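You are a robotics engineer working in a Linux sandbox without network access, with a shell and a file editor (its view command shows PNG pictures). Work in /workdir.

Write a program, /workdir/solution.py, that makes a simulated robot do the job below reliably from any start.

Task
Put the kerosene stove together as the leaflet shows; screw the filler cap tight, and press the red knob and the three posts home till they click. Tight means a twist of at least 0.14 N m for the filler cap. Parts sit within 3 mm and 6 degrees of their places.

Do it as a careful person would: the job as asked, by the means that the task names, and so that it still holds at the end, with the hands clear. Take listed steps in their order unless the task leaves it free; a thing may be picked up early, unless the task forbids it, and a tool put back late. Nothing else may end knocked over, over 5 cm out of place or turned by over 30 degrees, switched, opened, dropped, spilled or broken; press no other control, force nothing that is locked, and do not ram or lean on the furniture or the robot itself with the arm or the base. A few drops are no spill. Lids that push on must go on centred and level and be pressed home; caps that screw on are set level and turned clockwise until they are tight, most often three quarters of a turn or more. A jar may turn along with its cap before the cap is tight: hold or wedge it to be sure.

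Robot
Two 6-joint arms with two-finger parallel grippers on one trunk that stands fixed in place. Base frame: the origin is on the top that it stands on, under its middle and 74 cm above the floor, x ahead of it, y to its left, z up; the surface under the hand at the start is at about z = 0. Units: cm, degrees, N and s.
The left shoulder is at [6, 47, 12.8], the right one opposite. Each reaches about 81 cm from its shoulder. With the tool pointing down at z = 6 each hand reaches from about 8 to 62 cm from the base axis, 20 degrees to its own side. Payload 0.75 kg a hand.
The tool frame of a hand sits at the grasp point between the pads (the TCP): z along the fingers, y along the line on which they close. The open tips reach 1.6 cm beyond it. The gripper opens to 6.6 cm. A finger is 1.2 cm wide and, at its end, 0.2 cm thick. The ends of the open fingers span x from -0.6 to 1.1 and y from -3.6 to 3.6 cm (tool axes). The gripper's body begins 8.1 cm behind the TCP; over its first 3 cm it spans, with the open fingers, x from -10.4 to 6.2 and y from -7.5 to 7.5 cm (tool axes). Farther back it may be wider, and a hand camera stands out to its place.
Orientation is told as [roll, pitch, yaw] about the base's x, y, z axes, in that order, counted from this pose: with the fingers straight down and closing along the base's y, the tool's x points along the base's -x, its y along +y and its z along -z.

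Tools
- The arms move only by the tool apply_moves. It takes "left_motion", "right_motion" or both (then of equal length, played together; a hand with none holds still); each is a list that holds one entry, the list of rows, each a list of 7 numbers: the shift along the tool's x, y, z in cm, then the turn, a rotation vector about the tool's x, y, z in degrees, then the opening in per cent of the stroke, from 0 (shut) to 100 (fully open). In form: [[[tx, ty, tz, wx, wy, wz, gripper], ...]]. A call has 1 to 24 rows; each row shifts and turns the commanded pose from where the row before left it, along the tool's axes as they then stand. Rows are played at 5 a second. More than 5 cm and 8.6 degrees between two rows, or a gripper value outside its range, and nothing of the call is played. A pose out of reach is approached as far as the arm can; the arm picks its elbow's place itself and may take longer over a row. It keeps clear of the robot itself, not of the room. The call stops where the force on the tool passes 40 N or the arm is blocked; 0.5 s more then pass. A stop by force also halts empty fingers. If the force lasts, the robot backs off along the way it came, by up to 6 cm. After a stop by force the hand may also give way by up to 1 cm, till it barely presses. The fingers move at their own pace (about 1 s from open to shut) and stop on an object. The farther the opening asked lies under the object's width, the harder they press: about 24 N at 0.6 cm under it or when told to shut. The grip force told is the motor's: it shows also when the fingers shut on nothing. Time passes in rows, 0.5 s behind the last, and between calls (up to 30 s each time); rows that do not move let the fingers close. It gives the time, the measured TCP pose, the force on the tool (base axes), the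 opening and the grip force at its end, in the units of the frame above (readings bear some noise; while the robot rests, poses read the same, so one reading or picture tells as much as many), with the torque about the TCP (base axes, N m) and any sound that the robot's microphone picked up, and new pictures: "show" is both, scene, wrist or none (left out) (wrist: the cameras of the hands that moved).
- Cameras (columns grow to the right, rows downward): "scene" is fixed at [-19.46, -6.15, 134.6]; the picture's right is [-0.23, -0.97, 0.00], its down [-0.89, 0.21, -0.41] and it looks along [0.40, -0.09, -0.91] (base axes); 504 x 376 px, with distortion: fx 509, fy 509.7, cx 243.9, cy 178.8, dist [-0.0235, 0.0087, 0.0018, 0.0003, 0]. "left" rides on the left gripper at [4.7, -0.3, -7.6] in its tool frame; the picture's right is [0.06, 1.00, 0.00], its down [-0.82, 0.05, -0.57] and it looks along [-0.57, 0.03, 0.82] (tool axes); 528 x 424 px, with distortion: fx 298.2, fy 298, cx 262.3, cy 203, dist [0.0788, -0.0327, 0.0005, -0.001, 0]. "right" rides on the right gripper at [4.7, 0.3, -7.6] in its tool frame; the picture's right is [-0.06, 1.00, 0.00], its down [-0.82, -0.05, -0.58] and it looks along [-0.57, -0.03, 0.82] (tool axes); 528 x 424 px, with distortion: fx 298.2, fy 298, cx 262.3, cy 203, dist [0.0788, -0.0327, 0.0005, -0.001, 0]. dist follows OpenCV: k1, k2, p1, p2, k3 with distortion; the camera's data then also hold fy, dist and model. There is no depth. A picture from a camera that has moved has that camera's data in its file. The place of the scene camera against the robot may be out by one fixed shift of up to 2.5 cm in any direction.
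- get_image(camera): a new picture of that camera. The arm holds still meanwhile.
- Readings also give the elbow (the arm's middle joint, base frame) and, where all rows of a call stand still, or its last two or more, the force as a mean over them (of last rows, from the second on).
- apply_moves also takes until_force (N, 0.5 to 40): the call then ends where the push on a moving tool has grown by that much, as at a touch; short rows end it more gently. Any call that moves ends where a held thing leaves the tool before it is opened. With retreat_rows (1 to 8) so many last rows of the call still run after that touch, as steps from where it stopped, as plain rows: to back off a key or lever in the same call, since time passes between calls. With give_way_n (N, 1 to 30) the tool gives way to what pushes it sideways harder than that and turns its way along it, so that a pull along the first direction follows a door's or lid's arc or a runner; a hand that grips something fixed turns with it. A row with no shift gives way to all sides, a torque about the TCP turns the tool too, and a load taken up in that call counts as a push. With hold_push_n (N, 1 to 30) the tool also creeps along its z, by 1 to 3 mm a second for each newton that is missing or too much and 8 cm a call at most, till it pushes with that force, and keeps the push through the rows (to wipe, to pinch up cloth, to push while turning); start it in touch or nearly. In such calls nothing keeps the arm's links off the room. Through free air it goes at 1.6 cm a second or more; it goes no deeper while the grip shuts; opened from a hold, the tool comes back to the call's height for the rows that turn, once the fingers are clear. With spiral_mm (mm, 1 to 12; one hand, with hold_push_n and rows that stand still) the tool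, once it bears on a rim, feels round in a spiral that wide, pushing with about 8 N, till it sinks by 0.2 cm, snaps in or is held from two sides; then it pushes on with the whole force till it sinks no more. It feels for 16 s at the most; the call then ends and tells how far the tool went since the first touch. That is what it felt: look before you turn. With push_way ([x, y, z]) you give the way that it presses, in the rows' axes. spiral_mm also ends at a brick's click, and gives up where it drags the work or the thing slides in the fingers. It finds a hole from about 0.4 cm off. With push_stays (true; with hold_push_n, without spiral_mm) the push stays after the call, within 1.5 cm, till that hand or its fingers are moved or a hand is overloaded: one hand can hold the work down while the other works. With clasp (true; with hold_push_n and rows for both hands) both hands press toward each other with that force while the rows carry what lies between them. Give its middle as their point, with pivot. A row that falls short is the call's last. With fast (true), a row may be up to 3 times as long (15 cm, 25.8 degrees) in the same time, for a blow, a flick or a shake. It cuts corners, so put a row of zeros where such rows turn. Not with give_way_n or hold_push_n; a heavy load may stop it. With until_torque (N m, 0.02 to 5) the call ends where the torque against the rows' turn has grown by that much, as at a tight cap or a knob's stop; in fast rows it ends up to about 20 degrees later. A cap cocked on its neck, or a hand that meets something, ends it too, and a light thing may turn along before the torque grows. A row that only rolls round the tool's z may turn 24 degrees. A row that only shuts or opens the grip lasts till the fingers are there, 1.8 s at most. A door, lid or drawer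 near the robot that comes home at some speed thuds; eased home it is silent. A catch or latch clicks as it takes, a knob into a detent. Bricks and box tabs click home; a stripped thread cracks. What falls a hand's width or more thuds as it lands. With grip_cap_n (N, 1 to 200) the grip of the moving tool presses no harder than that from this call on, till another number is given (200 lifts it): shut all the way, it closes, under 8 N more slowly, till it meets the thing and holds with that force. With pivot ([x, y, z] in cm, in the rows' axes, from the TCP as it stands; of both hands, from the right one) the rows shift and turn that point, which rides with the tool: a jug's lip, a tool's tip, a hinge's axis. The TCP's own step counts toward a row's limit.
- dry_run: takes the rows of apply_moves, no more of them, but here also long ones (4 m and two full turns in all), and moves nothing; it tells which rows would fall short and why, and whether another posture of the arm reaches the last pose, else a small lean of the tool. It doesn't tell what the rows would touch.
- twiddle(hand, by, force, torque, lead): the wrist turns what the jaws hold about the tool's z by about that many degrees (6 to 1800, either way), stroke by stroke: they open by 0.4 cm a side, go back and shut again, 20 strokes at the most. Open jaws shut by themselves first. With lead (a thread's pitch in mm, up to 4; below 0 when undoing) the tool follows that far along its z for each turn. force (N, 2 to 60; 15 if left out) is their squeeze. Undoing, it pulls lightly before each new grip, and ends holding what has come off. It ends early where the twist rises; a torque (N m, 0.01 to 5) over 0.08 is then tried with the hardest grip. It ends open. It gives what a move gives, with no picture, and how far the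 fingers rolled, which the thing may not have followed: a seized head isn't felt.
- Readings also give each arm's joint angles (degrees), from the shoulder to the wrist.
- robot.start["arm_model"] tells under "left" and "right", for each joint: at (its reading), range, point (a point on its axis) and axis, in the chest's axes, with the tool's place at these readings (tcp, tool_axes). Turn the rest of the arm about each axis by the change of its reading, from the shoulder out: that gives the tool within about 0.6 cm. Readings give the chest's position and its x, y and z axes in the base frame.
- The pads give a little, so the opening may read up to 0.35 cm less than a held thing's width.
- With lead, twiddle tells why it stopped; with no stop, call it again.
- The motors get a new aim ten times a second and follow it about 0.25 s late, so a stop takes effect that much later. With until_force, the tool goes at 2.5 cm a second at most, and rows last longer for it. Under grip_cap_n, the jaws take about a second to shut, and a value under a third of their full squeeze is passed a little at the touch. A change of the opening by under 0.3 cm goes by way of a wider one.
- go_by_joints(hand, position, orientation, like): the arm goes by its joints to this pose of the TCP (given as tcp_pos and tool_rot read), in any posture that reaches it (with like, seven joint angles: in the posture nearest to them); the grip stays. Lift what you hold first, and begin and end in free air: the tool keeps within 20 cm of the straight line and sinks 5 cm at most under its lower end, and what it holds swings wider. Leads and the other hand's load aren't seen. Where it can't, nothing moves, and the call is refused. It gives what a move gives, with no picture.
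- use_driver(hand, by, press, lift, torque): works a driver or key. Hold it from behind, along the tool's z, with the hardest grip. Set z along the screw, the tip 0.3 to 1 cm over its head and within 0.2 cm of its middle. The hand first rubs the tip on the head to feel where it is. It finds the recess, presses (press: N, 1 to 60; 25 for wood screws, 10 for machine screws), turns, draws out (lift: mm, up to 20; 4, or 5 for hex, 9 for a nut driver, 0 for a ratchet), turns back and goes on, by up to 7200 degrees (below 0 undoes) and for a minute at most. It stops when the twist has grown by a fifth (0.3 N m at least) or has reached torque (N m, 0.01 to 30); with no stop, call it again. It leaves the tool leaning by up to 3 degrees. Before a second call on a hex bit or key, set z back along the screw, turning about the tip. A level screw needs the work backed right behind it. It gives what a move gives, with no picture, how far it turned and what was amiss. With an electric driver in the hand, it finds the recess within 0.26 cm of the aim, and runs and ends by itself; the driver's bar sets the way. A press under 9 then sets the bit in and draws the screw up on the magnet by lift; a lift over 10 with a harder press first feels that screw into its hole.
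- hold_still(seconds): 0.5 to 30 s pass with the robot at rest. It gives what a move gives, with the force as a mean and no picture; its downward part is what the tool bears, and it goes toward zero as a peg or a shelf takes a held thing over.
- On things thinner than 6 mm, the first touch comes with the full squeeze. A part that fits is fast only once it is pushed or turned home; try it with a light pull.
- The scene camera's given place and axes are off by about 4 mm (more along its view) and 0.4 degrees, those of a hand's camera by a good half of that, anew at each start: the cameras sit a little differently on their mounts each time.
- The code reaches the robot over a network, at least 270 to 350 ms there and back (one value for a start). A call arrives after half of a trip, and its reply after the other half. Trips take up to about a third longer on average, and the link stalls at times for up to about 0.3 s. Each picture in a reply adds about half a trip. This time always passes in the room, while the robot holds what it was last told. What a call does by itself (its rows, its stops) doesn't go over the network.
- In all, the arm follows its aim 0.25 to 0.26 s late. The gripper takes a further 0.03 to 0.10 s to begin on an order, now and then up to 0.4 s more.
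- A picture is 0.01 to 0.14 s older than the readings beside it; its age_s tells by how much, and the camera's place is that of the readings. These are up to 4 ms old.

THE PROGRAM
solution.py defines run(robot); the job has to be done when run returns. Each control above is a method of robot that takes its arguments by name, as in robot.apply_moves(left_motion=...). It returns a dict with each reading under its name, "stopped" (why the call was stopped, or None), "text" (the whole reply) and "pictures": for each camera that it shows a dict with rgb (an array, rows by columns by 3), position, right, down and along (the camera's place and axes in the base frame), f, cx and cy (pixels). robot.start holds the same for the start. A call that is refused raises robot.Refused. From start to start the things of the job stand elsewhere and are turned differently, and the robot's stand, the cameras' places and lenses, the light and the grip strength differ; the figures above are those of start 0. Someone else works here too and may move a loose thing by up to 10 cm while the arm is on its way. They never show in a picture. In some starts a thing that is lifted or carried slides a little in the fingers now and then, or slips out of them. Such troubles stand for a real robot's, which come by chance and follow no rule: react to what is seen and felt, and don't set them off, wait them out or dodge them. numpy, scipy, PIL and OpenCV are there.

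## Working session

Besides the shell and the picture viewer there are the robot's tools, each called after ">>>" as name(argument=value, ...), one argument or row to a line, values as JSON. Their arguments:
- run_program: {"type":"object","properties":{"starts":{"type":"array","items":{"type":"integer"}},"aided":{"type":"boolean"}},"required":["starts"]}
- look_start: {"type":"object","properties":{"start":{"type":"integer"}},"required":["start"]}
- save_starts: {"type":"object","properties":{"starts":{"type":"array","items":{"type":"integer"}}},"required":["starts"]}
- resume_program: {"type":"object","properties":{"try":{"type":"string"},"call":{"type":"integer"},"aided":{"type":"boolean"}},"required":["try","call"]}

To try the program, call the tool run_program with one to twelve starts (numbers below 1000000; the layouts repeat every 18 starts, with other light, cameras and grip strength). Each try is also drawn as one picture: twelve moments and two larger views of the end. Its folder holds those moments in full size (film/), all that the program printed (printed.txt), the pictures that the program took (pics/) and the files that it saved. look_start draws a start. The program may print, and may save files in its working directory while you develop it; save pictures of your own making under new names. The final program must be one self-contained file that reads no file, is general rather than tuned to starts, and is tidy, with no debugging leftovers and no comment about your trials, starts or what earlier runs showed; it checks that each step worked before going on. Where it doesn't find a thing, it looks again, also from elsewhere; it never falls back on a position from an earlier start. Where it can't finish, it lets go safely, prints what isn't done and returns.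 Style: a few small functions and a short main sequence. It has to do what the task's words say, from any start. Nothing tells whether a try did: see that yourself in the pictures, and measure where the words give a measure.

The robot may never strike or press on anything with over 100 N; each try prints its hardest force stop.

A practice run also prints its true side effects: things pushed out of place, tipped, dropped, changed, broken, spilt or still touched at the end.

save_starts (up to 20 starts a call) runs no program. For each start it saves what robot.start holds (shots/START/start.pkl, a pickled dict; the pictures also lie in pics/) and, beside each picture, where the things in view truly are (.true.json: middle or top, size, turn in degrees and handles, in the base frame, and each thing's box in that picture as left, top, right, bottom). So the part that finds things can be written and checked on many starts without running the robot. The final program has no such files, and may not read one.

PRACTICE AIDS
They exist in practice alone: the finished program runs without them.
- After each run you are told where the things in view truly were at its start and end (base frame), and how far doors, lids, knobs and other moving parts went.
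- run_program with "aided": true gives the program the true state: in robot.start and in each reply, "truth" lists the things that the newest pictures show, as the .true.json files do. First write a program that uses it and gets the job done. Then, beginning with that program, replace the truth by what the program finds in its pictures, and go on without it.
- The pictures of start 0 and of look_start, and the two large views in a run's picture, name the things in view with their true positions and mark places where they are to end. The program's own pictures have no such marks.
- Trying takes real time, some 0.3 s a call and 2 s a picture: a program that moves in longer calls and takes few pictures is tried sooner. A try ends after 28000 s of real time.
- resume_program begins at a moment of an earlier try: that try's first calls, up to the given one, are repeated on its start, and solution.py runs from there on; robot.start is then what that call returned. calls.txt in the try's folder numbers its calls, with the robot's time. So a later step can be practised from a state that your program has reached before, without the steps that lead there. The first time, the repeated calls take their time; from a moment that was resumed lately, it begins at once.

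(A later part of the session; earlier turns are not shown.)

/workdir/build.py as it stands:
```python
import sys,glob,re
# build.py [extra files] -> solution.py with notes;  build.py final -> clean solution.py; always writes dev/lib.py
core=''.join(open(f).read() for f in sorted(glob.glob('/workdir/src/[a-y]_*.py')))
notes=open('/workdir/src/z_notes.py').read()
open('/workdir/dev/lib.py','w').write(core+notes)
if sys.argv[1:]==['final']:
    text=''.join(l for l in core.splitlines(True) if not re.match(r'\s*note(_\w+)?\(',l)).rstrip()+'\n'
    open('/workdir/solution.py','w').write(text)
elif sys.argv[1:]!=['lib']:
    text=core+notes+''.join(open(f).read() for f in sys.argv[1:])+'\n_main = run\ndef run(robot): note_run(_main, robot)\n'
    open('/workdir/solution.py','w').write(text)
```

```bash
cd /workdir; grep -v -E "twist|dry_run" runs/043_start134/log.txt | cut -c1-220 | head -130
```

```text
[0 0] resumed /workdir/runs/040_start134 110 84 0.02
[2 238] place [ 16. -14.   0.] 16.97
[2 238] grasp cap cost 16.97 lean 24.0 heading 75.0 [ 11.01 -37.45   0.  ]
[5 238] grasp cap cost 17.11 lean 40.0 heading -75.0 [ 11.01 -37.45   0.  ]
[8 238] grasp cap cost 18.13 lean 16.0 heading 75.0 [ 11.01 -37.45   0.  ]
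[11 238] grasp cap cost 18.63 lean 40.0 heading -165.0 [ 11.01 -37.45   0.  ]
[14 238] grasp cap cost 19.0 lean 24.0 heading 90.0 [ 11.01 -37.45   0.  ]
[17 238] grasp cap cost 19.29 lean 32.0 heading 105.0 [ 11.01 -37.45   0.  ]
[20 238] grasp cap cost 19.38 lean 32.0 heading 75.0 [ 11.01 -37.45   0.  ]
[23 238] grasp cap cost 19.75 lean 40.0 heading -90.0 [ 11.01 -37.45   0.  ]
[23 238] grasp cap cost 19.98 lean 40.0 heading -60.0 [ 11.01 -37.45   0.  ]
[26 238] grasp cap cost 20.59 lean 16.0 heading 90.0 [ 11.01 -37.45   0.  ]
[29 238] grasp cap cost 20.83 lean 32.0 heading 90.0 [ 11.01 -37.45   0.  ]
[32 238] grasp cap cost 21.78 lean 24.0 heading 105.0 [ 11.01 -37.45   0.  ]
[35 238] grasp cap cost 21.84 lean 24.0 heading 60.0 [ 11.01 -37.45   0.  ]
[38 238] grasp cap cost 22.1 lean 32.0 heading 15.0 [ 11.01 -37.45   0.  ]
[41 238] grasp cap cost 23.11 lean 32.0 heading -90.0 [ 11.01 -37.45   0.  ]
[44 238] grasp cap cost 24.09 lean 16.0 heading 30.0 [ 11.01 -37.45   0.  ]
[47 238] grasp cap cost 24.48 lean 16.0 heading 60.0 [ 11.01 -37.45   0.  ]
[50 238] grasp cap cost 24.79 lean 32.0 heading -75.0 [ 11.01 -37.45   0.  ]
[53 238] grasp cap cost 25.15 lean 32.0 heading -150.0 [ 11.01 -37.45   0.  ]
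[56 238] grasp cap cost 26.95 lean 32.0 heading -165.0 [ 11.01 -37.45   0.  ]
[59 238] grasp cap cost 29.9 lean 32.0 heading 75.0 [ 11.01 -37.45   0.  ]
[62 273]    play 32 miss [-0.15 -0.06 -0.11  0.   -0.2  -0.3 ] cm [0.08 0.11 0.  ] w 6.59 F [0.1, -0.6, 0.4]
[63 274] found 0.66 63 [-0.22 -0.17 -0.01 -0.    0.    0.  ]
[63 274] view 1 pre cap 0.66
[64 277]    play 2 miss [ 0.21 -0.15  0.01 -0.06 -0.21  0.29] cm [ 0.    0.09 -0.  ] w 4.6 F [-0.3, 0.1, 2.1]
[65 279]    play 4 miss [ 0.07 -0.07  0.17 -0.12 -0.34  0.07] cm [ 0.02 -0.01 -0.07] w 4.6 F [0.1, 0.3, 2.1]
[65 279] at grip [-0.03 -0.02  0.06  0.16 -0.24 -0.05]
[66 282] closed 2.61 29.1 off [-0.03 -0.03  0.09  0.11 -0.34  0.04]
[67 284]    play 5 miss [ 0.   -0.4   0.05  0.02 -0.12 -0.31] cm [0.01 0.05 0.07] w 2.5 F [-1.6, 0.2, -3.0]
[69 290]    play 23 miss [-0.19  0.13 -0.07  0.4  -0.03 -0.56] cm [ 0.03 -0.04 -0.1 ] w 2.5 F [-0.1, -2.7, -1.7]
[70 291] load 0.47 54 [-0.11 -0.    0.03 -0.01 -0.58 -0.09] kept 0.47 slid 0.5
[71 293]    play 2 miss [-0.17 -0.19  0.25  0.18 -0.26 -0.55] cm [ 0.02 -0.12 -0.03] w 2.5 F [0.7, 0.7, 1.7]
[72 294]    play 1 miss [-0.03 -0.46  0.02 -0.13 -0.22 -0.36] cm [-0.01  0.14  0.25] w 2.5 F [-1.4, -3.1, 6.3]
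[72 294] set down 0.3 0.55 [-1.4, -3.1, 6.3]
[73 296]    play 1 miss [ 0.18  0.33 -0.11  0.15  0.12 -0.27] cm [-0.1  -0.01 -0.15] w 3.47 F [-0.3, 0.5, -1.3]
[74 298]    play 2 miss [ 0.02  0.11  0.19  0.   -0.15  0.05] cm [-0.03 -0.09 -0.15] w 3.47 F [0.5, -0.8, -3.0]
[75 300]    play 3 miss [ 0.01  0.05  0.19  0.18  0.13 -0.14] cm [-0.01 -0.17 -0.13] w 6.59 F [0.5, -0.7, -2.1]
[75 300] grasp cap cost 1.72 lean 8.0 heading 60.0 [ 15.98 -13.83   0.  ]
[78 311]    play 36 miss [-0.02  0.06  0.16 -0.16 -0.05 -0.2 ] cm [ 0.03 -0.1  -0.11] w 6.59 F [-0.4, -0.6, 1.4]
[79 312] found 0.52 65 [-0.1   0.15 -0.    0.   -0.    0.  ]
[79 312] view 2 pre cap 0.52
[80 315]    play 2 miss [-0.05  0.15  0.39 -0.16 -0.39  0.06] cm [ 0.02 -0.15 -0.25] w 4.56 F [0.4, 0.2, 1.4]
[81 317]    play 3 miss [-0.05  0.07  0.08 -0.3   0.08  0.09] cm [ 0.07 -0.12 -0.08] w 4.56 F [0.5, 0.4, 1.5]
[81 317] at grip [ 0.08 -0.12  0.07  0.26  0.17 -0.08]
[82 319] closed 2.65 29.3 off [ 0.13 -0.1   0.09  0.19  0.18  0.12]
[83 321]    play 5 miss [ 0.07  0.09  0.11  0.03  0.26 -0.15] cm [-0.09 -0.15 -0.12] w 2.65 F [1.0, 0.4, -2.7]
[85 326]    play 13 miss [ 0.03 -0.   -0.1   0.05  0.36 -0.36] cm [-0.06 -0.04  0.04] w 2.65 F [-2.2, -3.3, -1.8]
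[86 327] load 0.59 65 [-0.01 -0.   -0.19  0.15  0.15  0.01] kept 0.42 slid 0.59
[86 327] stove 0.56 414 [-0.1   0.09 -0.05 -0.01 -0.02 -0.13]
[86 327] view 3 cap 0.56 414
[87 328]    play 1 miss [-0.    0.05 -0.06 -0.08  0.38  0.11] cm [-0.03 -0.1  -0.02] w 2.65 F [0.8, 0.4, 0.8]
[88 330] load 0.57 65 [ 0.    0.   -0.    0.13 -0.12  0.  ] kept 0.57 slid 0.57
[88 330] stove 0.52 301 [ 0.   -0.05 -0.03 -0.   -0.01 -0.14]
[88 330] view 4 cap 0.52 301
[89 331]    play 1 miss [ 0.08  0.01 -0.16  0.11  0.33  0.02] cm [-0.08  0.02  0.06] w 2.65 F [-0.5, 1.0, 1.7]
[90 332] load 0.6 65 [-0.    0.   -0.    0.09  0.18 -0.  ] kept 0.6 slid 0.6
[90 332] stove 0.5 194 [-0.02  0.01 -0.02 -0.01 -0.    0.01]
[90 332] view 5 cap 0.50 194
[90 332] trim [ 0.01 -0.08  0.  ] tilt [-0.09  0.02] z 0.93
[91 334]    play 1 miss [ 0.01  0.03  0.11 -0.24 -0.01 -0.  ] cm [ 0.01 -0.09 -0.07] w 2.65 F [0.1, -0.2, -1.1]
[91 334] trim [-0.02  0.08 -0.01] tilt [-0.48  0.11] z 0.85
[92 336]    play 1 miss [-0.02 -0.04 -0.01  0.06 -0.25  0.23] cm [0.04 0.08 0.04] w 2.65 F [1.3, 0.3, 0.1]
[92 336] trim [-0.05 -0.08  0.01] tilt [-0.09 -0.17] z 0.89
[93 337]    play 1 miss [-0.01  0.01  0.01  0.01  0.23  0.17] cm [-0.04 -0.07 -0.02] w 2.65 F [-0.7, -0.9, 0.0]
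[93 337] trim [0.04 0.06 0.01] tilt [-0.29  0.23] z 0.86
[94 338]    play 1 miss [ 0.01  0.07 -0.09  0.06  0.03  0.07] cm [ 0.    0.04 -0.01] w 2.65 F [-0.8, 0.0, -0.6]
[94 338] trim [ 0.01 -0.03  0.01] tilt [-0.19  0.12] z 0.87
[95 340]    play 3 miss [-0.01 -0.18 -0.06 -0.09  0.38  0.17] cm [-0.01 -0.09  0.13] w 2.65 F [-1.4, -1.4, 12.2]
[95 340] lower -0.1 1 rel [-0.06 -0.08  0.03 -0.31  0.21 -0.3 ] F [-1.4, -1.4, 12.2] w 2.65
[96 342]    play 1 miss [ 0.03  0.2   0.08 -0.07 -0.38  0.  ] cm [ 0.03  0.06 -0.16] w 3.47 F [0.5, 0.1, 0.1]
[97 343]    play 2 miss [ 0.07  0.03  0.31  0.01 -0.17  0.3 ] cm [-0.1  -0.06 -0.17] w 3.47 F [0.1, -0.3, -2.1]
[98 345]    play 3 miss [ 0.07  0.15  0.14  0.05 -0.1  -0.04] cm [-0.07  0.02 -0.17] w 6.55 F [-0.3, -0.9, -2.3]
[99 346] stove 0.56 492 [ 0.01  0.01 -0.06 -0.01  0.01  0.17]
[99 346] view 6 cap 0.56 492
[99 346] check 0.66 65 [-0.02 -0.04  0.1  -0.16 -0.07 -0.  ]
[99 346] view 7 check 0.66
[102 355]    play 29 miss [-0.15  0.12 -0.1   0.08 -0.39  0.52] cm [ 0.17  0.1  -0.03] w 6.55 F [0.3, 0.1, 2.3]
[103 356]    play 2 miss [-0.03  0.12  0.24 -0.16 -0.36 -0.06] cm [ 0.05 -0.05 -0.19] w 6.55 F [0.5, -0.3, 0.2]
[104 358]    play 2 miss [-0.06  0.09  0.21  0.05 -0.11 -0.06] cm [-0.03 -0.08 -0.16] w 6.55 F [-1.1, -2.0, 0.4]
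[105 360]    play 2 miss [ 0.04  0.09  0.11 -0.21  0.23 -0.08] cm [-0.05 -0.14 -0.11] w 6.55 F [-1.6, -2.6, -0.8]
[106 361]    play 4 miss [ 0.02  0.2  -0.2   0.02  0.32 -0.02] cm [-0.02  0.   -0.04] w 4.17 F [0.2, 0.3, 0.6]
[107 363] centre 0.54 65 [ 0.1  -0.01 -0.06] 5.78
[107 363] miss [-0.12 -0.04  0.01 -0.19 -0.26 -0.16]
[108 364]    play 1 miss [ 0.04  0.04  0.08 -0.02 -0.16 -0.  ] cm [-0.01  0.01 -0.06] w 4.17 F [1.6, 2.1, -0.7]
[108 364] miss [-0.01 -0.02  0.06  0.01  0.04 -0.05]
[108 364] miss [-0.01 -0.02  0.06  0.01  0.04 -0.05]
[110 368]    play 2 miss [ 0.1   0.19 -0.06 -0.27  0.02 -0.02] cm [ 0.02  0.   -0.09] w 2.69 F [-2.5, -3.8, 0.8]
[111 370]    play 2 miss [ 0.08  0.06  0.11 -0.24 -0.14 -0.17] cm [ 0.01 -0.03 -0.09] w 2.69 F [-1.2, -2.9, 2.1]
[112 371]    play 2 miss [ 0.06  0.1   0.05 -0.23  0.01 -0.2 ] cm [-0.   -0.05 -0.09] w 2.69 F [-2.0, -2.6, 1.6]
[113 373]    play 2 miss [ 0.17  0.05  0.15 -0.34 -0.07  0.14] cm [-0.04 -0.05 -0.1 ] w 2.69 F [-2.9, -1.4, 1.1]
[114 375]    play 2 miss [ 0.13  0.01  0.19 -0.26 -0.06 -0.34] cm [-0.06 -0.07 -0.1 ] w 2.69 F [-0.9, -2.1, 0.8]
[115 376]    play 2 miss [ 0.05  0.25 -0.11 -0.11  0.27 -0.41] cm [-0.03 -0.04 -0.11] w 2.69 F [-2.7, -2.7, 1.8]
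[116 378]    play 2 miss [ 0.09  0.2  -0.02 -0.1   0.25 -0.38] cm [-0.08 -0.06 -0.12] w 2.69 F [-3.4, -3.4, 1.4]
[117 380]    play 2 miss [ 0.09  0.13  0.02 -0.13  0.16 -0.45] cm [-0.06 -0.05 -0.09] w 2.69 F [-1.1, -1.8, 3.8]
[118 381]    play 2 miss [ 0.08  0.12  0.04 -0.03  0.15 -0.41] cm [-0.08 -0.04 -0.1 ] w 2.69 F [-2.2, -1.3, 0.7]
[119 383]    play 2 miss [ 0.11  0.08  0.12  0.01 -0.01 -0.78] cm [-0.1  -0.01 -0.11] w 2.69 F [-1.3, -0.9, 0.5]
[120 385]    play 2 miss [ 0.14  0.12  0.06 -0.09  0.05  0.  ] cm [-0.09 -0.01 -0.11] w 2.69 F [0.0, -1.3, 0.6]
[121 386]    play 2 miss [ 0.08  0.05  0.17  0.03 -0.13 -0.3 ] cm [-0.08 -0.01 -0.11] w 2.69 F [1.8, 2.7, 2.6]
[122 388]    play 2 miss [ 0.1   0.07  0.18  0.11 -0.19 -0.11] cm [-0.11  0.02 -0.13] w 2.69 F [1.6, 4.6, 2.9]
[123 390]    play 2 miss [ 0.17 -0.01  0.22 -0.03 -0.3  -0.19] cm [-0.09  0.04 -0.09] w 2.69 F [3.4, 3.9, 2.1]
[124 391]    play 2 miss [ 0.17  0.03  0.15 -0.05 -0.27 -0.08] cm [-0.08  0.07 -0.09] w 2.69 F [3.5, 3.9, 0.6]
[125 393]    play 2 miss [ 0.04  0.09  0.12  0.14 -0.24 -0.6 ] cm [-0.05  0.05 -0.12] w 2.69 F [4.0, 3.6, 0.8]
[126 395]    play 2 miss [ 0.03  0.02  0.23  0.13 -0.45 -0.5 ] cm [-0.04  0.05 -0.12] w 2.69 F [3.1, 2.7, 0.8]
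[127 396]    play 2 miss [ 0.12 -0.01  0.25 -0.05 -0.49 -0.13] cm [-0.04  0.06 -0.11] w 2.69 F [2.9, 3.5, 0.8]
[128 398]    play 2 miss [ 0.11  0.05  0.17 -0.13 -0.39 -0.4 ] cm [-0.01  0.05 -0.11] w 2.69 F [2.2, 3.6, 0.8]
[129 400]    play 2 miss [ 0.13  0.02  0.25 -0.08 -0.53 -0.19] cm [-0.03  0.07 -0.13] w 2.69 F [3.1, 2.9, 0.7]
[130 402]    play 1 miss [ 0.03 -0.05  0.07 -0.07 -0.15  0.06] cm [0.01 0.01 0.  ] w 4.21 F [-0.3, -0.4, 0.7]
[132 411]    play 38 miss [ 0.23  0.35  0.16 -0.16 -0.05  0.36] cm [-0.14 -0.03 -0.3 ] w 4.21 F [3.0, 3.4, -1.1]
[133 412] centre 0.53 65 [ 0.   -0.   -0.02] 5.61
[133 412] miss [-0.15  0.    0.18 -0.4  -0.26  0.05]
[134 414]    play 1 miss [ 0.19  0.2  -0.   -0.13 -0.02  0.21] cm [-0.07  0.05 -0.13] w 4.21 F [-0.5, -0.2, -2.3]
[134 414] miss [-0.06 -0.06  0.13 -0.2  -0.06 -0.05]
[134 414] miss [-0.06 -0.06  0.13 -0.2  -0.06 -0.05]
[136 418]    play 2 miss [ 0.09  0.19 -0.02 -0.19  0.04  0.02] cm [-0.01 -0.01 -0.11] w 2.69 F [-1.9, -3.5, 2.1]
[137 419]    play 2 miss [ 0.17  0.04  0.14 -0.36 -0.19  0.18] cm [-0.01 -0.01 -0.09] w 2.69 F [-2.7, -2.6, 1.6]
[138 421]    play 2 miss [ 0.11  0.06  0.18 -0.23 -0.17 -0.15] cm [-0.03 -0.04 -0.12] w 2.69 F [-1.8, -2.5, 2.5]
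[139 422]    play 2 miss [ 0.14  0.08  0.13 -0.24 -0.09 -0.03] cm [-0.04 -0.03 -0.11] w 2.69 F [-0.9, -3.5, 1.6]
[140 424]    play 2 miss [ 0.07  0.06  0.14 -0.16 -0.09 -0.24] cm [-0.03 -0.04 -0.1 ] w 2.69 F [-2.2, -2.9, 1.6]
[141 426]    play 2 miss [ 0.13  0.12  0.06 -0.18  0.01 -0.28] cm [-0.06 -0.02 -0.11] w 2.69 F [-2.4, -2.5, 1.4]
[142 427]    play 2 miss [ 0.15  0.21 -0.02 -0.19  0.19 -0.16] cm [-0.07 -0.03 -0.13] w 2.69 F [-3.4, -2.2, 1.6]
[143 429]    play 2 miss [ 0.17  0.15  0.05 -0.2  -0.01 -0.33] cm [-0.06  0.   -0.12] w 2.69 F [-2.7, -3.3, 1.3]
[144 431]    play 2 miss [ 0.16  0.11  0.09 -0.14  0.   -0.37] cm [-0.08 -0.01 -0.11] w 2.69 F [-2.4, -1.6, 0.3]
[145 432]    play 2 miss [ 0.16  0.06  0.16 -0.12 -0.09 -0.16] cm [-0.09 -0.01 -0.12] w 2.69 F [-1.3, -0.7, 0.1]
[146 434]    play 2 miss [ 0.14  0.05  0.16 -0.04 -0.11 -0.11] cm [-0.1  -0.   -0.11] w 2.69 F [-1.4, -0.4, 1.2]
[147 436]    play 2 miss [ 0.11  0.1   0.1   0.03 -0.12 -0.06] cm [-0.08  0.03 -0.12] w 2.69 F [1.3, 2.3, 1.7]
[148 438]    play 2 miss [ 0.22  0.14  0.06 -0.12 -0.02  0.11] cm [-0.11  0.04 -0.12] w 2.69 F [1.3, 1.8, -0.1]
[149 439]    play 2 miss [ 0.13  0.05  0.21  0.02 -0.23 -0.45] cm [-0.1   0.02 -0.13] w 2.69 F [1.8, 2.7, 3.6]
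[150 441]    play 2 miss [ 0.12  0.11  0.11 -0.06 -0.22 -0.12] cm [-0.05  0.04 -0.12] w 2.69 F [2.2, 2.1, 4.6]
```

```bash
cd /workdir; tail -12 runs/043_start134/log.txt | cut -c1-200; cat dev/x13.py; cat dev/drops.sh; cp -r src src_043
```

```text
[199 536] twist 55 0.4 [1.4, 1.3, 5.6] 2.65 [-0.08  0.04 -0.09]
[200 537]    play 2 miss [ 0.21  0.01  0.29 -0.2  -0.35 -0.64] cm [-0.09  0.01 -0.14] w 2.69 F [2.1, 1.8, 2.2]
[200 537] twist 70 0.31 [2.1, 1.8, 2.2] 2.69 [-0.09  0.01 -0.14]
[201 539]    play 2 miss [ 0.2   0.07  0.27 -0.29 -0.48 -0.7 ] cm [-0.03  0.03 -0.17] w 2.65 F [2.5, 1.4, 4.5]
[201 539] twist 85 0.36 [2.5, 1.4, 4.5] 2.65 [-0.03  0.03 -0.17]
[202 541]    play 1 miss [-0.04  0.07  0.04 -0.13 -0.01  0.12] cm [ 0.04 -0.06 -0.06] w 4.17 F [-1.2, -1.1, -0.1]
[203 542]    play 3 miss [ 0.14  0.28  0.52 -0.22 -0.32  0.17] cm [-0.1  -0.11 -0.44] w 6.55 F [0.7, -0.1, -3.0]
[204 544] stove 0.48 687 [ 0.01  0.03 -0.03 -0.04 -0.03 -0.22]
[204 544] view 8 cap 0.48 687
[204 544] check 0.63 64 [ 0.01 -0.02 -0.   -0.27 -0.11  0.  ]
[204 544] view 9 check 0.63
[204 544] real 346.8 cpu 14.01

# deliberate drops on the move: the fingers open part of the way through the first carry of chosen parts
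_bring_over, _send = bring_over, Arm.send; _DROPS = {}; _ARMED = []
def bring_over(job, arm):
    part = arm.load; k = job.parts.index(part)
    if k in _DROPS:
        share = _DROPS.pop(k)
        seat = turns(job, arm, part, job.tank.pose @ part.seat, inv(arm.held), part.width + 0.7)[0][1]
        path = routes(job, arm, arm.solve(raised(seat, headroom(job, part)) @ inv(arm.held)))[0]
        path = path[:max(int(share * len(path)), 1) + 1]
        _ARMED.append(share); arm.play(path, rest=0)
    _bring_over(job, arm)
def send(self, rows, **options):
    if not _ARMED: return _send(self, rows, **options)
    share = _ARMED.pop(); part = self.load; cut = max(len(rows) - 20, 0)
    if cut: _send(self, rows[:cut])
    batch = np.round(rows[cut:], 5).tolist(); wide = min(100, 100 * (part.width + 2) / STROKE)
    self.read(self.robot.apply_moves(**{self.side + "_motion": [[[*row, wide if i >= len(batch) - 2 else 0] for i, row in enumerate(batch)]]}))
    self.command, self.adrift, self.load, self.opening = self.reading, True, None, wide * STROKE / 100
    part.fall_from(self.load_pose()); note('DROP', part.name, share, part.pose[:3, 3], tilt(part.pose))
    raise Trouble('dropped on purpose')
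Arm.send = send

def note_truth(arm, part, look=False):
    T = [t for t in arm.reply.get('truth') or [] if part.name.strip() in t['name']]
    note('truth', [(t['name'], *t['centre'], t['tilt'], t['yaw']) for t in T])

def run(robot):
    job = Job(robot); park(job, job.left); survey(job)
    rng = np.random.default_rng(int(abs(robot.start['right_force'][1]) * 100 + abs(robot.start['right_tcp_pos'][0]) * 1000))
    for k in PLAN:
        part = job.parts[k]
        if k in DROPPED: _DROPS[k] = float(rng.uniform(0.2, 1.0))
        note_checkpoint(job, part.name)
        try:
            if k == 1: part.name = 'cap '
            assemble(job, part); note('DONE', part.name, part.failures)
        except Trouble as trouble:
            note('GAVE UP', part.name, trouble); draw_back(job.right); put_down(job, job.right)
            if k > 12: return
PLAN, DROPPED = (0, 1, 2, 4, 13, 14, 15, 16), (0, 1, 2, 4, 13, 15, 16)
ATTEMPTS = 9
for d in runs/$1; do echo == $d; grep -E "DROP|examined|TROUBLE|DONE|GAVE|Error" -A1 $d/log.txt | grep -E "DROP|examined|TROUBLE|DONE|GAVE|truth|Error" | grep -v "on purpose" | sed -E 's/np.float64\(([0-9.]{4})[0-9]*\)/\1/; s/array//' | cut -c1-${2:-150}; done
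```

```bash
cd /workdir; sed -i 's/^PLAN, DROPPED = .*/PLAN, DROPPED = (0, 1, 2, 4, 13, 15), (0, 1, 2, 4, 13, 15)/' dev/x13.py; python3 build.py dev/x13.py
```

```text
(no output)
```

>>> run_program(
  starts=[1,3,5,8,11,14],
  aided=true,
)

```text
start 1: the program ran to its end; ended at 1871 s after 870 calls; force stops 0; side effects: none; picture: runs/044_start1/film.png
truly, at the start (base frame, cm): stove tank middle [33.0, -28.0, 4.3], turned -90.0 degrees; wick tube middle [15.7, 1.5, 3.1], turned 115.0 degrees; wick tube middle [17.8, -3.1, 3.1], turned 115.0 degrees; wick tube middle [19.9, -7.6, 3.1], turned 115.0 degrees; wick tube middle [22.0, -12.2, 3.1], turned 115.0 degrees; wick tube middle [21.9, -1.2, 3.1], turned 115.0 degrees; wick tube middle [24.0, -5.7, 3.1], turned 115.0 degrees; burner plate middle [42.6, -9.1, 1.0], turned -95.0 degrees; narrow sleeve middle [49.7, 3.8, 3.6], turned 99.0 degrees; wide sleeve middle [49.2, -68.4, 3.6], turned 75.0 degrees; heat shield middle [20.3, -63.5, 3.0], turned 96.0 degrees; flame spreader middle [48.6, -32.9, 1.2], turned 118.0 degrees; pot ring middle [37.4, -49.6, 1.2], turned -88.0 degrees; steel post middle [25.0, 4.1, 7.2], turned 115.0 degrees; steel post middle [27.5, -1.4, 7.2], turned 115.0 degrees; steel post middle [30.0, -6.8, 7.2], turned 115.0 degrees
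truly, at the end (base frame, cm): stove tank middle [33.0, -28.0, 4.3], turned -90.0 degrees; wick tube middle [15.7, 1.5, 3.1], turned 115.0 degrees; wick tube middle [17.8, -3.1, 3.1], turned 115.0 degrees; wick tube middle [19.9, -7.6, 3.1], turned 115.0 degrees; wick tube middle [36.0, -26.3, 7.6], turned 61.0 degrees; wick tube middle [21.9, -1.2, 3.1], turned 115.0 degrees; wick tube middle [30.1, -26.2, 7.6], turned -160.0 degrees; burner plate middle [42.6, -9.1, 1.0], turned -95.0 degrees; narrow sleeve middle [49.7, 3.8, 3.6], turned 99.0 degrees; wide sleeve middle [49.2, -68.4, 3.6], turned 75.0 degrees; heat shield middle [20.3, -63.5, 3.0], turned 96.0 degrees; flame spreader middle [48.6, -32.9, 1.2], turned 118.0 degrees; pot ring middle [37.4, -49.6, 1.2], turned -88.0 degrees; steel post middle [24.9, -28.0, 11.7], turned 96.0 degrees; steel post middle [27.5, -1.4, 7.2], turned 115.0 degrees; steel post middle [37.1, -21.0, 11.7], turned -48.0 degrees

start 3: the program ran to its end; ended at 1269 s after 529 calls; force stops 0; side effects: none; picture: runs/044_start3/film.png
truly, at the start (base frame, cm): stove tank middle [33.0, -18.0, 4.3], turned -90.0 degrees; wick tube middle [24.5, 12.1, 3.1], turned 85.0 degrees; wick tube middle [24.0, 7.1, 3.1], turned 85.0 degrees; wick tube middle [23.6, 2.2, 3.1], turned 85.0 degrees; wick tube middle [23.1, -2.8, 3.1], turned 85.0 degrees; wick tube middle [28.5, 6.7, 3.1], turned 85.0 degrees; wick tube middle [28.0, 1.7, 3.1], turned 85.0 degrees; burner plate middle [45.2, 0.9, 1.0], turned -88.0 degrees; narrow sleeve middle [43.5, 14.3, 3.6], turned 92.0 degrees; wide sleeve middle [42.3, -55.4, 3.6], turned 93.0 degrees; heat shield middle [21.7, -56.7, 3.0], turned 88.0 degrees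; flame spreader middle [48.4, -14.0, 1.2], turned 107.0 degrees; pot ring middle [41.5, -39.3, 1.2], turned -91.0 degrees; steel post middle [33.8, 9.8, 7.2], turned 85.0 degrees; steel post middle [33.2, 3.8, 7.2], turned 85.0 degrees; steel post middle [32.7, -2.2, 7.2], turned 85.0 degrees
truly, at the end (base frame, cm): stove tank middle [33.0, -18.0, 4.3], turned -90.0 degrees; wick tube middle [24.4, 11.9, 3.1], turned 85.0 degrees; wick tube middle [24.0, 7.0, 3.1], turned 85.0 degrees; wick tube middle [23.5, 2.0, 3.1], turned 85.0 degrees; wick tube middle [35.9, -16.3, 7.6], turned -123.0 degrees; wick tube middle [28.5, 6.5, 3.1], turned 85.0 degrees; wick tube middle [30.1, -16.3, 7.6], turned 137.0 degrees; burner plate middle [45.2, 0.9, 1.0], turned -88.0 degrees; narrow sleeve middle [43.5, 14.3, 3.6], turned 92.0 degrees; wide sleeve middle [42.3, -55.4, 3.6], turned 93.0 degrees; heat shield middle [21.7, -56.7, 3.0], turned 88.0 degrees; flame spreader middle [48.4, -14.0, 1.2], turned 107.0 degrees; pot ring middle [41.5, -39.3, 1.2], turned -91.0 degrees; steel post middle [24.9, -18.0, 11.7], turned -2.0 degrees; steel post middle [33.2, 3.6, 7.2], turned 85.0 degrees; steel post middle [37.1, -11.0, 11.7], turned -18.0 degrees

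start 5: the program ran to its end; ended at 1062 s after 435 calls; force stops 0; side effects: none; picture: runs/044_start5/film.png
truly, at the start (base frame, cm): stove tank middle [31.5, -18.6, 4.3], turned -88.0 degrees; wick tube middle [19.3, 16.5, 3.1], turned 72.0 degrees; wick tube middle [17.7, 11.7, 3.1], turned 72.0 degrees; wick tube middle [16.1, 7.0, 3.1], turned 72.0 degrees; wick tube middle [14.5, 2.2, 3.1], turned 72.0 degrees; wick tube middle [21.9, 10.3, 3.1], turned 72.0 degrees; wick tube middle [20.4, 5.5, 3.1], turned 72.0 degrees; burner plate middle [43.9, 1.3, 1.0], turned -93.0 degrees; narrow sleeve middle [44.7, 15.9, 3.6], turned 78.0 degrees; wide sleeve middle [40.0, -57.9, 3.6], turned 104.0 degrees; heat shield middle [21.9, -56.8, 3.0], turned 101.0 degrees; flame spreader middle [49.3, -20.5, 1.2], turned 113.0 degrees; pot ring middle [42.3, -40.8, 1.2], turned -90.0 degrees; steel post middle [27.8, 12.0, 7.2], turned 72.0 degrees; steel post middle [25.9, 6.3, 7.2], turned 72.0 degrees; steel post middle [24.0, 0.6, 7.2], turned 72.0 degrees
truly, at the end (base frame, cm): stove tank middle [31.4, -18.6, 4.3], turned -88.0 degrees; wick tube middle [19.2, 16.4, 3.1], turned 72.0 degrees; wick tube middle [17.6, 11.6, 3.1], turned 72.0 degrees; wick tube middle [16.1, 6.9, 3.1], turned 72.0 degrees; wick tube middle [34.3, -16.8, 7.6], turned 77.0 degrees; wick tube middle [21.9, 10.2, 3.1], turned 72.0 degrees; wick tube middle [28.4, -17.0, 7.6], turned 93.0 degrees; burner plate middle [44.0, 1.4, 1.0], turned -93.0 degrees; narrow sleeve middle [44.7, 15.9, 3.6], turned 78.0 degrees; wide sleeve middle [40.0, -57.9, 3.6], turned 104.0 degrees; heat shield middle [21.9, -56.8, 3.0], turned 101.0 degrees; flame spreader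 middle [49.3, -20.5, 1.2], turned 113.0 degrees; pot ring middle [42.3, -40.8, 1.2], turned -90.0 degrees; steel post middle [21.4, 1.2, 2.8], turned -50.0 degrees; steel post middle [25.7, 7.1, 7.2], turned 72.0 degrees; steel post middle [23.3, -18.9, 11.7], turned 160.0 degrees

start 8: the program ran to its end; ended at 1907 s after 830 calls; force stops 0; side effects: none; picture: runs/044_start8/film.png
truly, at the start (base frame, cm): stove tank middle [32.8, -23.7, 4.3], turned -91.0 degrees; wick tube middle [21.1, 11.3, 3.1], turned 85.0 degrees; wick tube middle [20.6, 6.3, 3.1], turned 85.0 degrees; wick tube middle [20.2, 1.3, 3.1], turned 85.0 degrees; wick tube middle [19.8, -3.7, 3.1], turned 85.0 degrees; wick tube middle [25.1, 5.9, 3.1], turned 85.0 degrees; wick tube middle [24.7, 0.9, 3.1], turned 85.0 degrees; burner plate middle [45.9, -4.4, 1.0], turned -87.0 degrees; narrow sleeve middle [42.1, 8.9, 3.6], turned 117.0 degrees; wide sleeve middle [45.6, -61.5, 3.6], turned 80.0 degrees; heat shield middle [22.6, -56.0, 3.0], turned 75.0 degrees; flame spreader middle [49.6, -26.7, 1.2], turned 107.0 degrees; pot ring middle [39.5, -45.0, 1.2], turned -90.0 degrees; steel post middle [30.4, 9.0, 7.2], turned 85.0 degrees; steel post middle [29.9, 3.0, 7.2], turned 85.0 degrees; steel post middle [29.4, -3.0, 7.2], turned 85.0 degrees
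truly, at the end (base frame, cm): stove tank middle [33.5, -22.8, 4.3], turned -88.0 degrees; wick tube middle [21.1, 11.3, 3.1], turned 85.0 degrees; wick tube middle [20.6, 6.3, 3.1], turned 85.0 degrees; wick tube middle [20.2, 1.3, 3.1], turned 85.0 degrees; wick tube middle [30.6, -21.2, 7.6], turned 102.0 degrees; wick tube middle [25.1, 5.9, 3.1], turned 85.0 degrees; wick tube middle [32.5, -11.9, 0.6], turned 74.0 degrees; burner plate middle [45.9, -4.4, 1.0], turned -87.0 degrees; narrow sleeve middle [42.1, 8.9, 3.6], turned 117.0 degrees; wide sleeve middle [45.6, -61.5, 3.6], turned 80.0 degrees; heat shield middle [22.6, -56.0, 3.0], turned 75.0 degrees; flame spreader middle [49.6, -26.7, 1.2], turned 107.0 degrees; pot ring middle [39.5, -45.0, 1.2], turned -90.0 degrees; steel post middle [25.4, -23.1, 11.7], turned 90.0 degrees; steel post middle [29.9, 3.0, 7.2], turned 85.0 degrees; steel post middle [37.3, -15.7, 11.7], turned -159.0 degrees

start 11: the program ran to its end; ended at 4206 s after 1813 calls; force stops 0; side effects: none; picture: runs/044_start11/film.png
truly, at the start (base frame, cm): stove tank middle [32.8, -18.6, 4.3], turned -88.0 degrees; wick tube middle [24.2, 10.2, 3.1], turned 92.0 degrees; wick tube middle [24.3, 5.2, 3.1], turned 92.0 degrees; wick tube middle [24.5, 0.2, 3.1], turned 92.0 degrees; wick tube middle [24.6, -4.8, 3.1], turned 92.0 degrees; wick tube middle [28.8, 5.3, 3.1], turned 92.0 degrees; wick tube middle [29.0, 0.3, 3.1], turned 92.0 degrees; burner plate middle [45.2, 0.9, 1.0], turned -94.0 degrees; narrow sleeve middle [42.5, 16.2, 3.6], turned 90.0 degrees; wide sleeve middle [47.1, -58.4, 3.6], turned 106.0 degrees; heat shield middle [23.4, -56.5, 3.0], turned 94.0 degrees;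 flame spreader middle [48.8, -16.1, 1.2], turned 80.0 degrees; pot ring middle [39.5, -40.0, 1.2], turned -90.0 degrees; steel post middle [33.7, 8.9, 7.2], turned 92.0 degrees; steel post middle [33.9, 2.9, 7.2], turned 92.0 degrees; steel post middle [34.1, -3.1, 7.2], turned 92.0 degrees
truly, at the end (base frame, cm): stove tank middle [32.8, -18.5, 4.3], turned -88.0 degrees; wick tube middle [24.2, 10.1, 3.1], turned 92.0 degrees; wick tube middle [24.3, 5.1, 3.1], turned 92.0 degrees; wick tube middle [24.5, 0.1, 3.1], turned 84.0 degrees; wick tube middle [31.1, -8.1, 0.6], turned 90.0 degrees; wick tube middle [17.6, -26.0, 0.6], turned 76.0 degrees; wick tube middle [31.0, -14.9, 5.6], turned 17.0 degrees; burner plate middle [45.2, 0.9, 1.0], turned -94.0 degrees; narrow sleeve middle [42.5, 16.2, 3.6], turned 90.0 degrees; wide sleeve middle [47.1, -58.4, 3.6], turned 106.0 degrees; heat shield middle [23.4, -56.5, 3.0], turned 94.0 degrees; flame spreader middle [48.8, -16.1, 1.2], turned 80.0 degrees; pot ring middle [39.5, -40.0, 1.2], turned -90.0 degrees; steel post middle [33.7, 8.8, 7.2], turned 92.0 degrees; steel post middle [33.9, 2.8, 7.2], turned 92.0 degrees; steel post middle [25.9, -6.7, 2.8], turned 77.0 degrees

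start 14: the program ran to its end; ended at 2279 s after 924 calls; force stops 0; side effects: none; picture: runs/044_start14/film.png
truly, at the start (base frame, cm): stove tank middle [33.0, -18.0, 4.3], turned -90.0 degrees; wick tube middle [24.8, 12.5, 3.1], turned 89.0 degrees; wick tube middle [24.7, 7.5, 3.1], turned 89.0 degrees; wick tube middle [24.6, 2.5, 3.1], turned 89.0 degrees; wick tube middle [24.5, -2.5, 3.1], turned 89.0 degrees; wick tube middle [29.2, 7.4, 3.1], turned 89.0 degrees; wick tube middle [29.1, 2.4, 3.1], turned 89.0 degrees; burner plate middle [46.6, 0.7, 1.0], turned -98.0 degrees; narrow sleeve middle [41.8, 12.9, 3.6], turned 56.0 degrees; wide sleeve middle [47.1, -58.2, 3.6], turned 91.0 degrees; heat shield middle [21.8, -55.3, 3.0], turned 109.0 degrees; flame spreader middle [48.7, -22.4, 1.2], turned 93.0 degrees; pot ring middle [39.5, -40.0, 1.2], turned -90.0 degrees; steel post middle [34.3, 10.8, 7.2], turned 89.0 degrees; steel post middle [34.2, 4.8, 7.2], turned 89.0 degrees; steel post middle [34.1, -1.2, 7.2], turned 89.0 degrees
truly, at the end (base frame, cm): stove tank middle [33.0, -18.0, 4.3], turned -90.0 degrees; wick tube middle [25.1, 12.9, 3.1], turned 89.0 degrees; wick tube middle [25.0, 7.9, 3.1], turned 90.0 degrees; wick tube middle [24.9, 2.9, 3.1], turned 89.0 degrees; wick tube middle [36.0, -16.3, 7.6], turned -92.0 degrees; wick tube middle [29.5, 7.8, 3.1], turned 89.0 degrees; wick tube middle [30.1, -16.2, 7.6], turned 29.0 degrees; burner plate middle [46.6, 0.7, 1.0], turned -98.0 degrees; narrow sleeve middle [41.8, 12.9, 3.6], turned 56.0 degrees; wide sleeve middle [47.1, -58.2, 3.6], turned 91.0 degrees; heat shield middle [21.8, -55.3, 3.0], turned 109.0 degrees; flame spreader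 middle [48.7, -22.4, 1.2], turned 93.0 degrees; pot ring middle [39.5, -40.0, 1.2], turned -90.0 degrees; steel post middle [-4.0, 10.4, 0.6], turned 151.0 degrees; steel post middle [34.5, 5.3, 7.2], turned 89.0 degrees; steel post middle [37.1, -11.0, 11.7], turned -48.0 degrees
```

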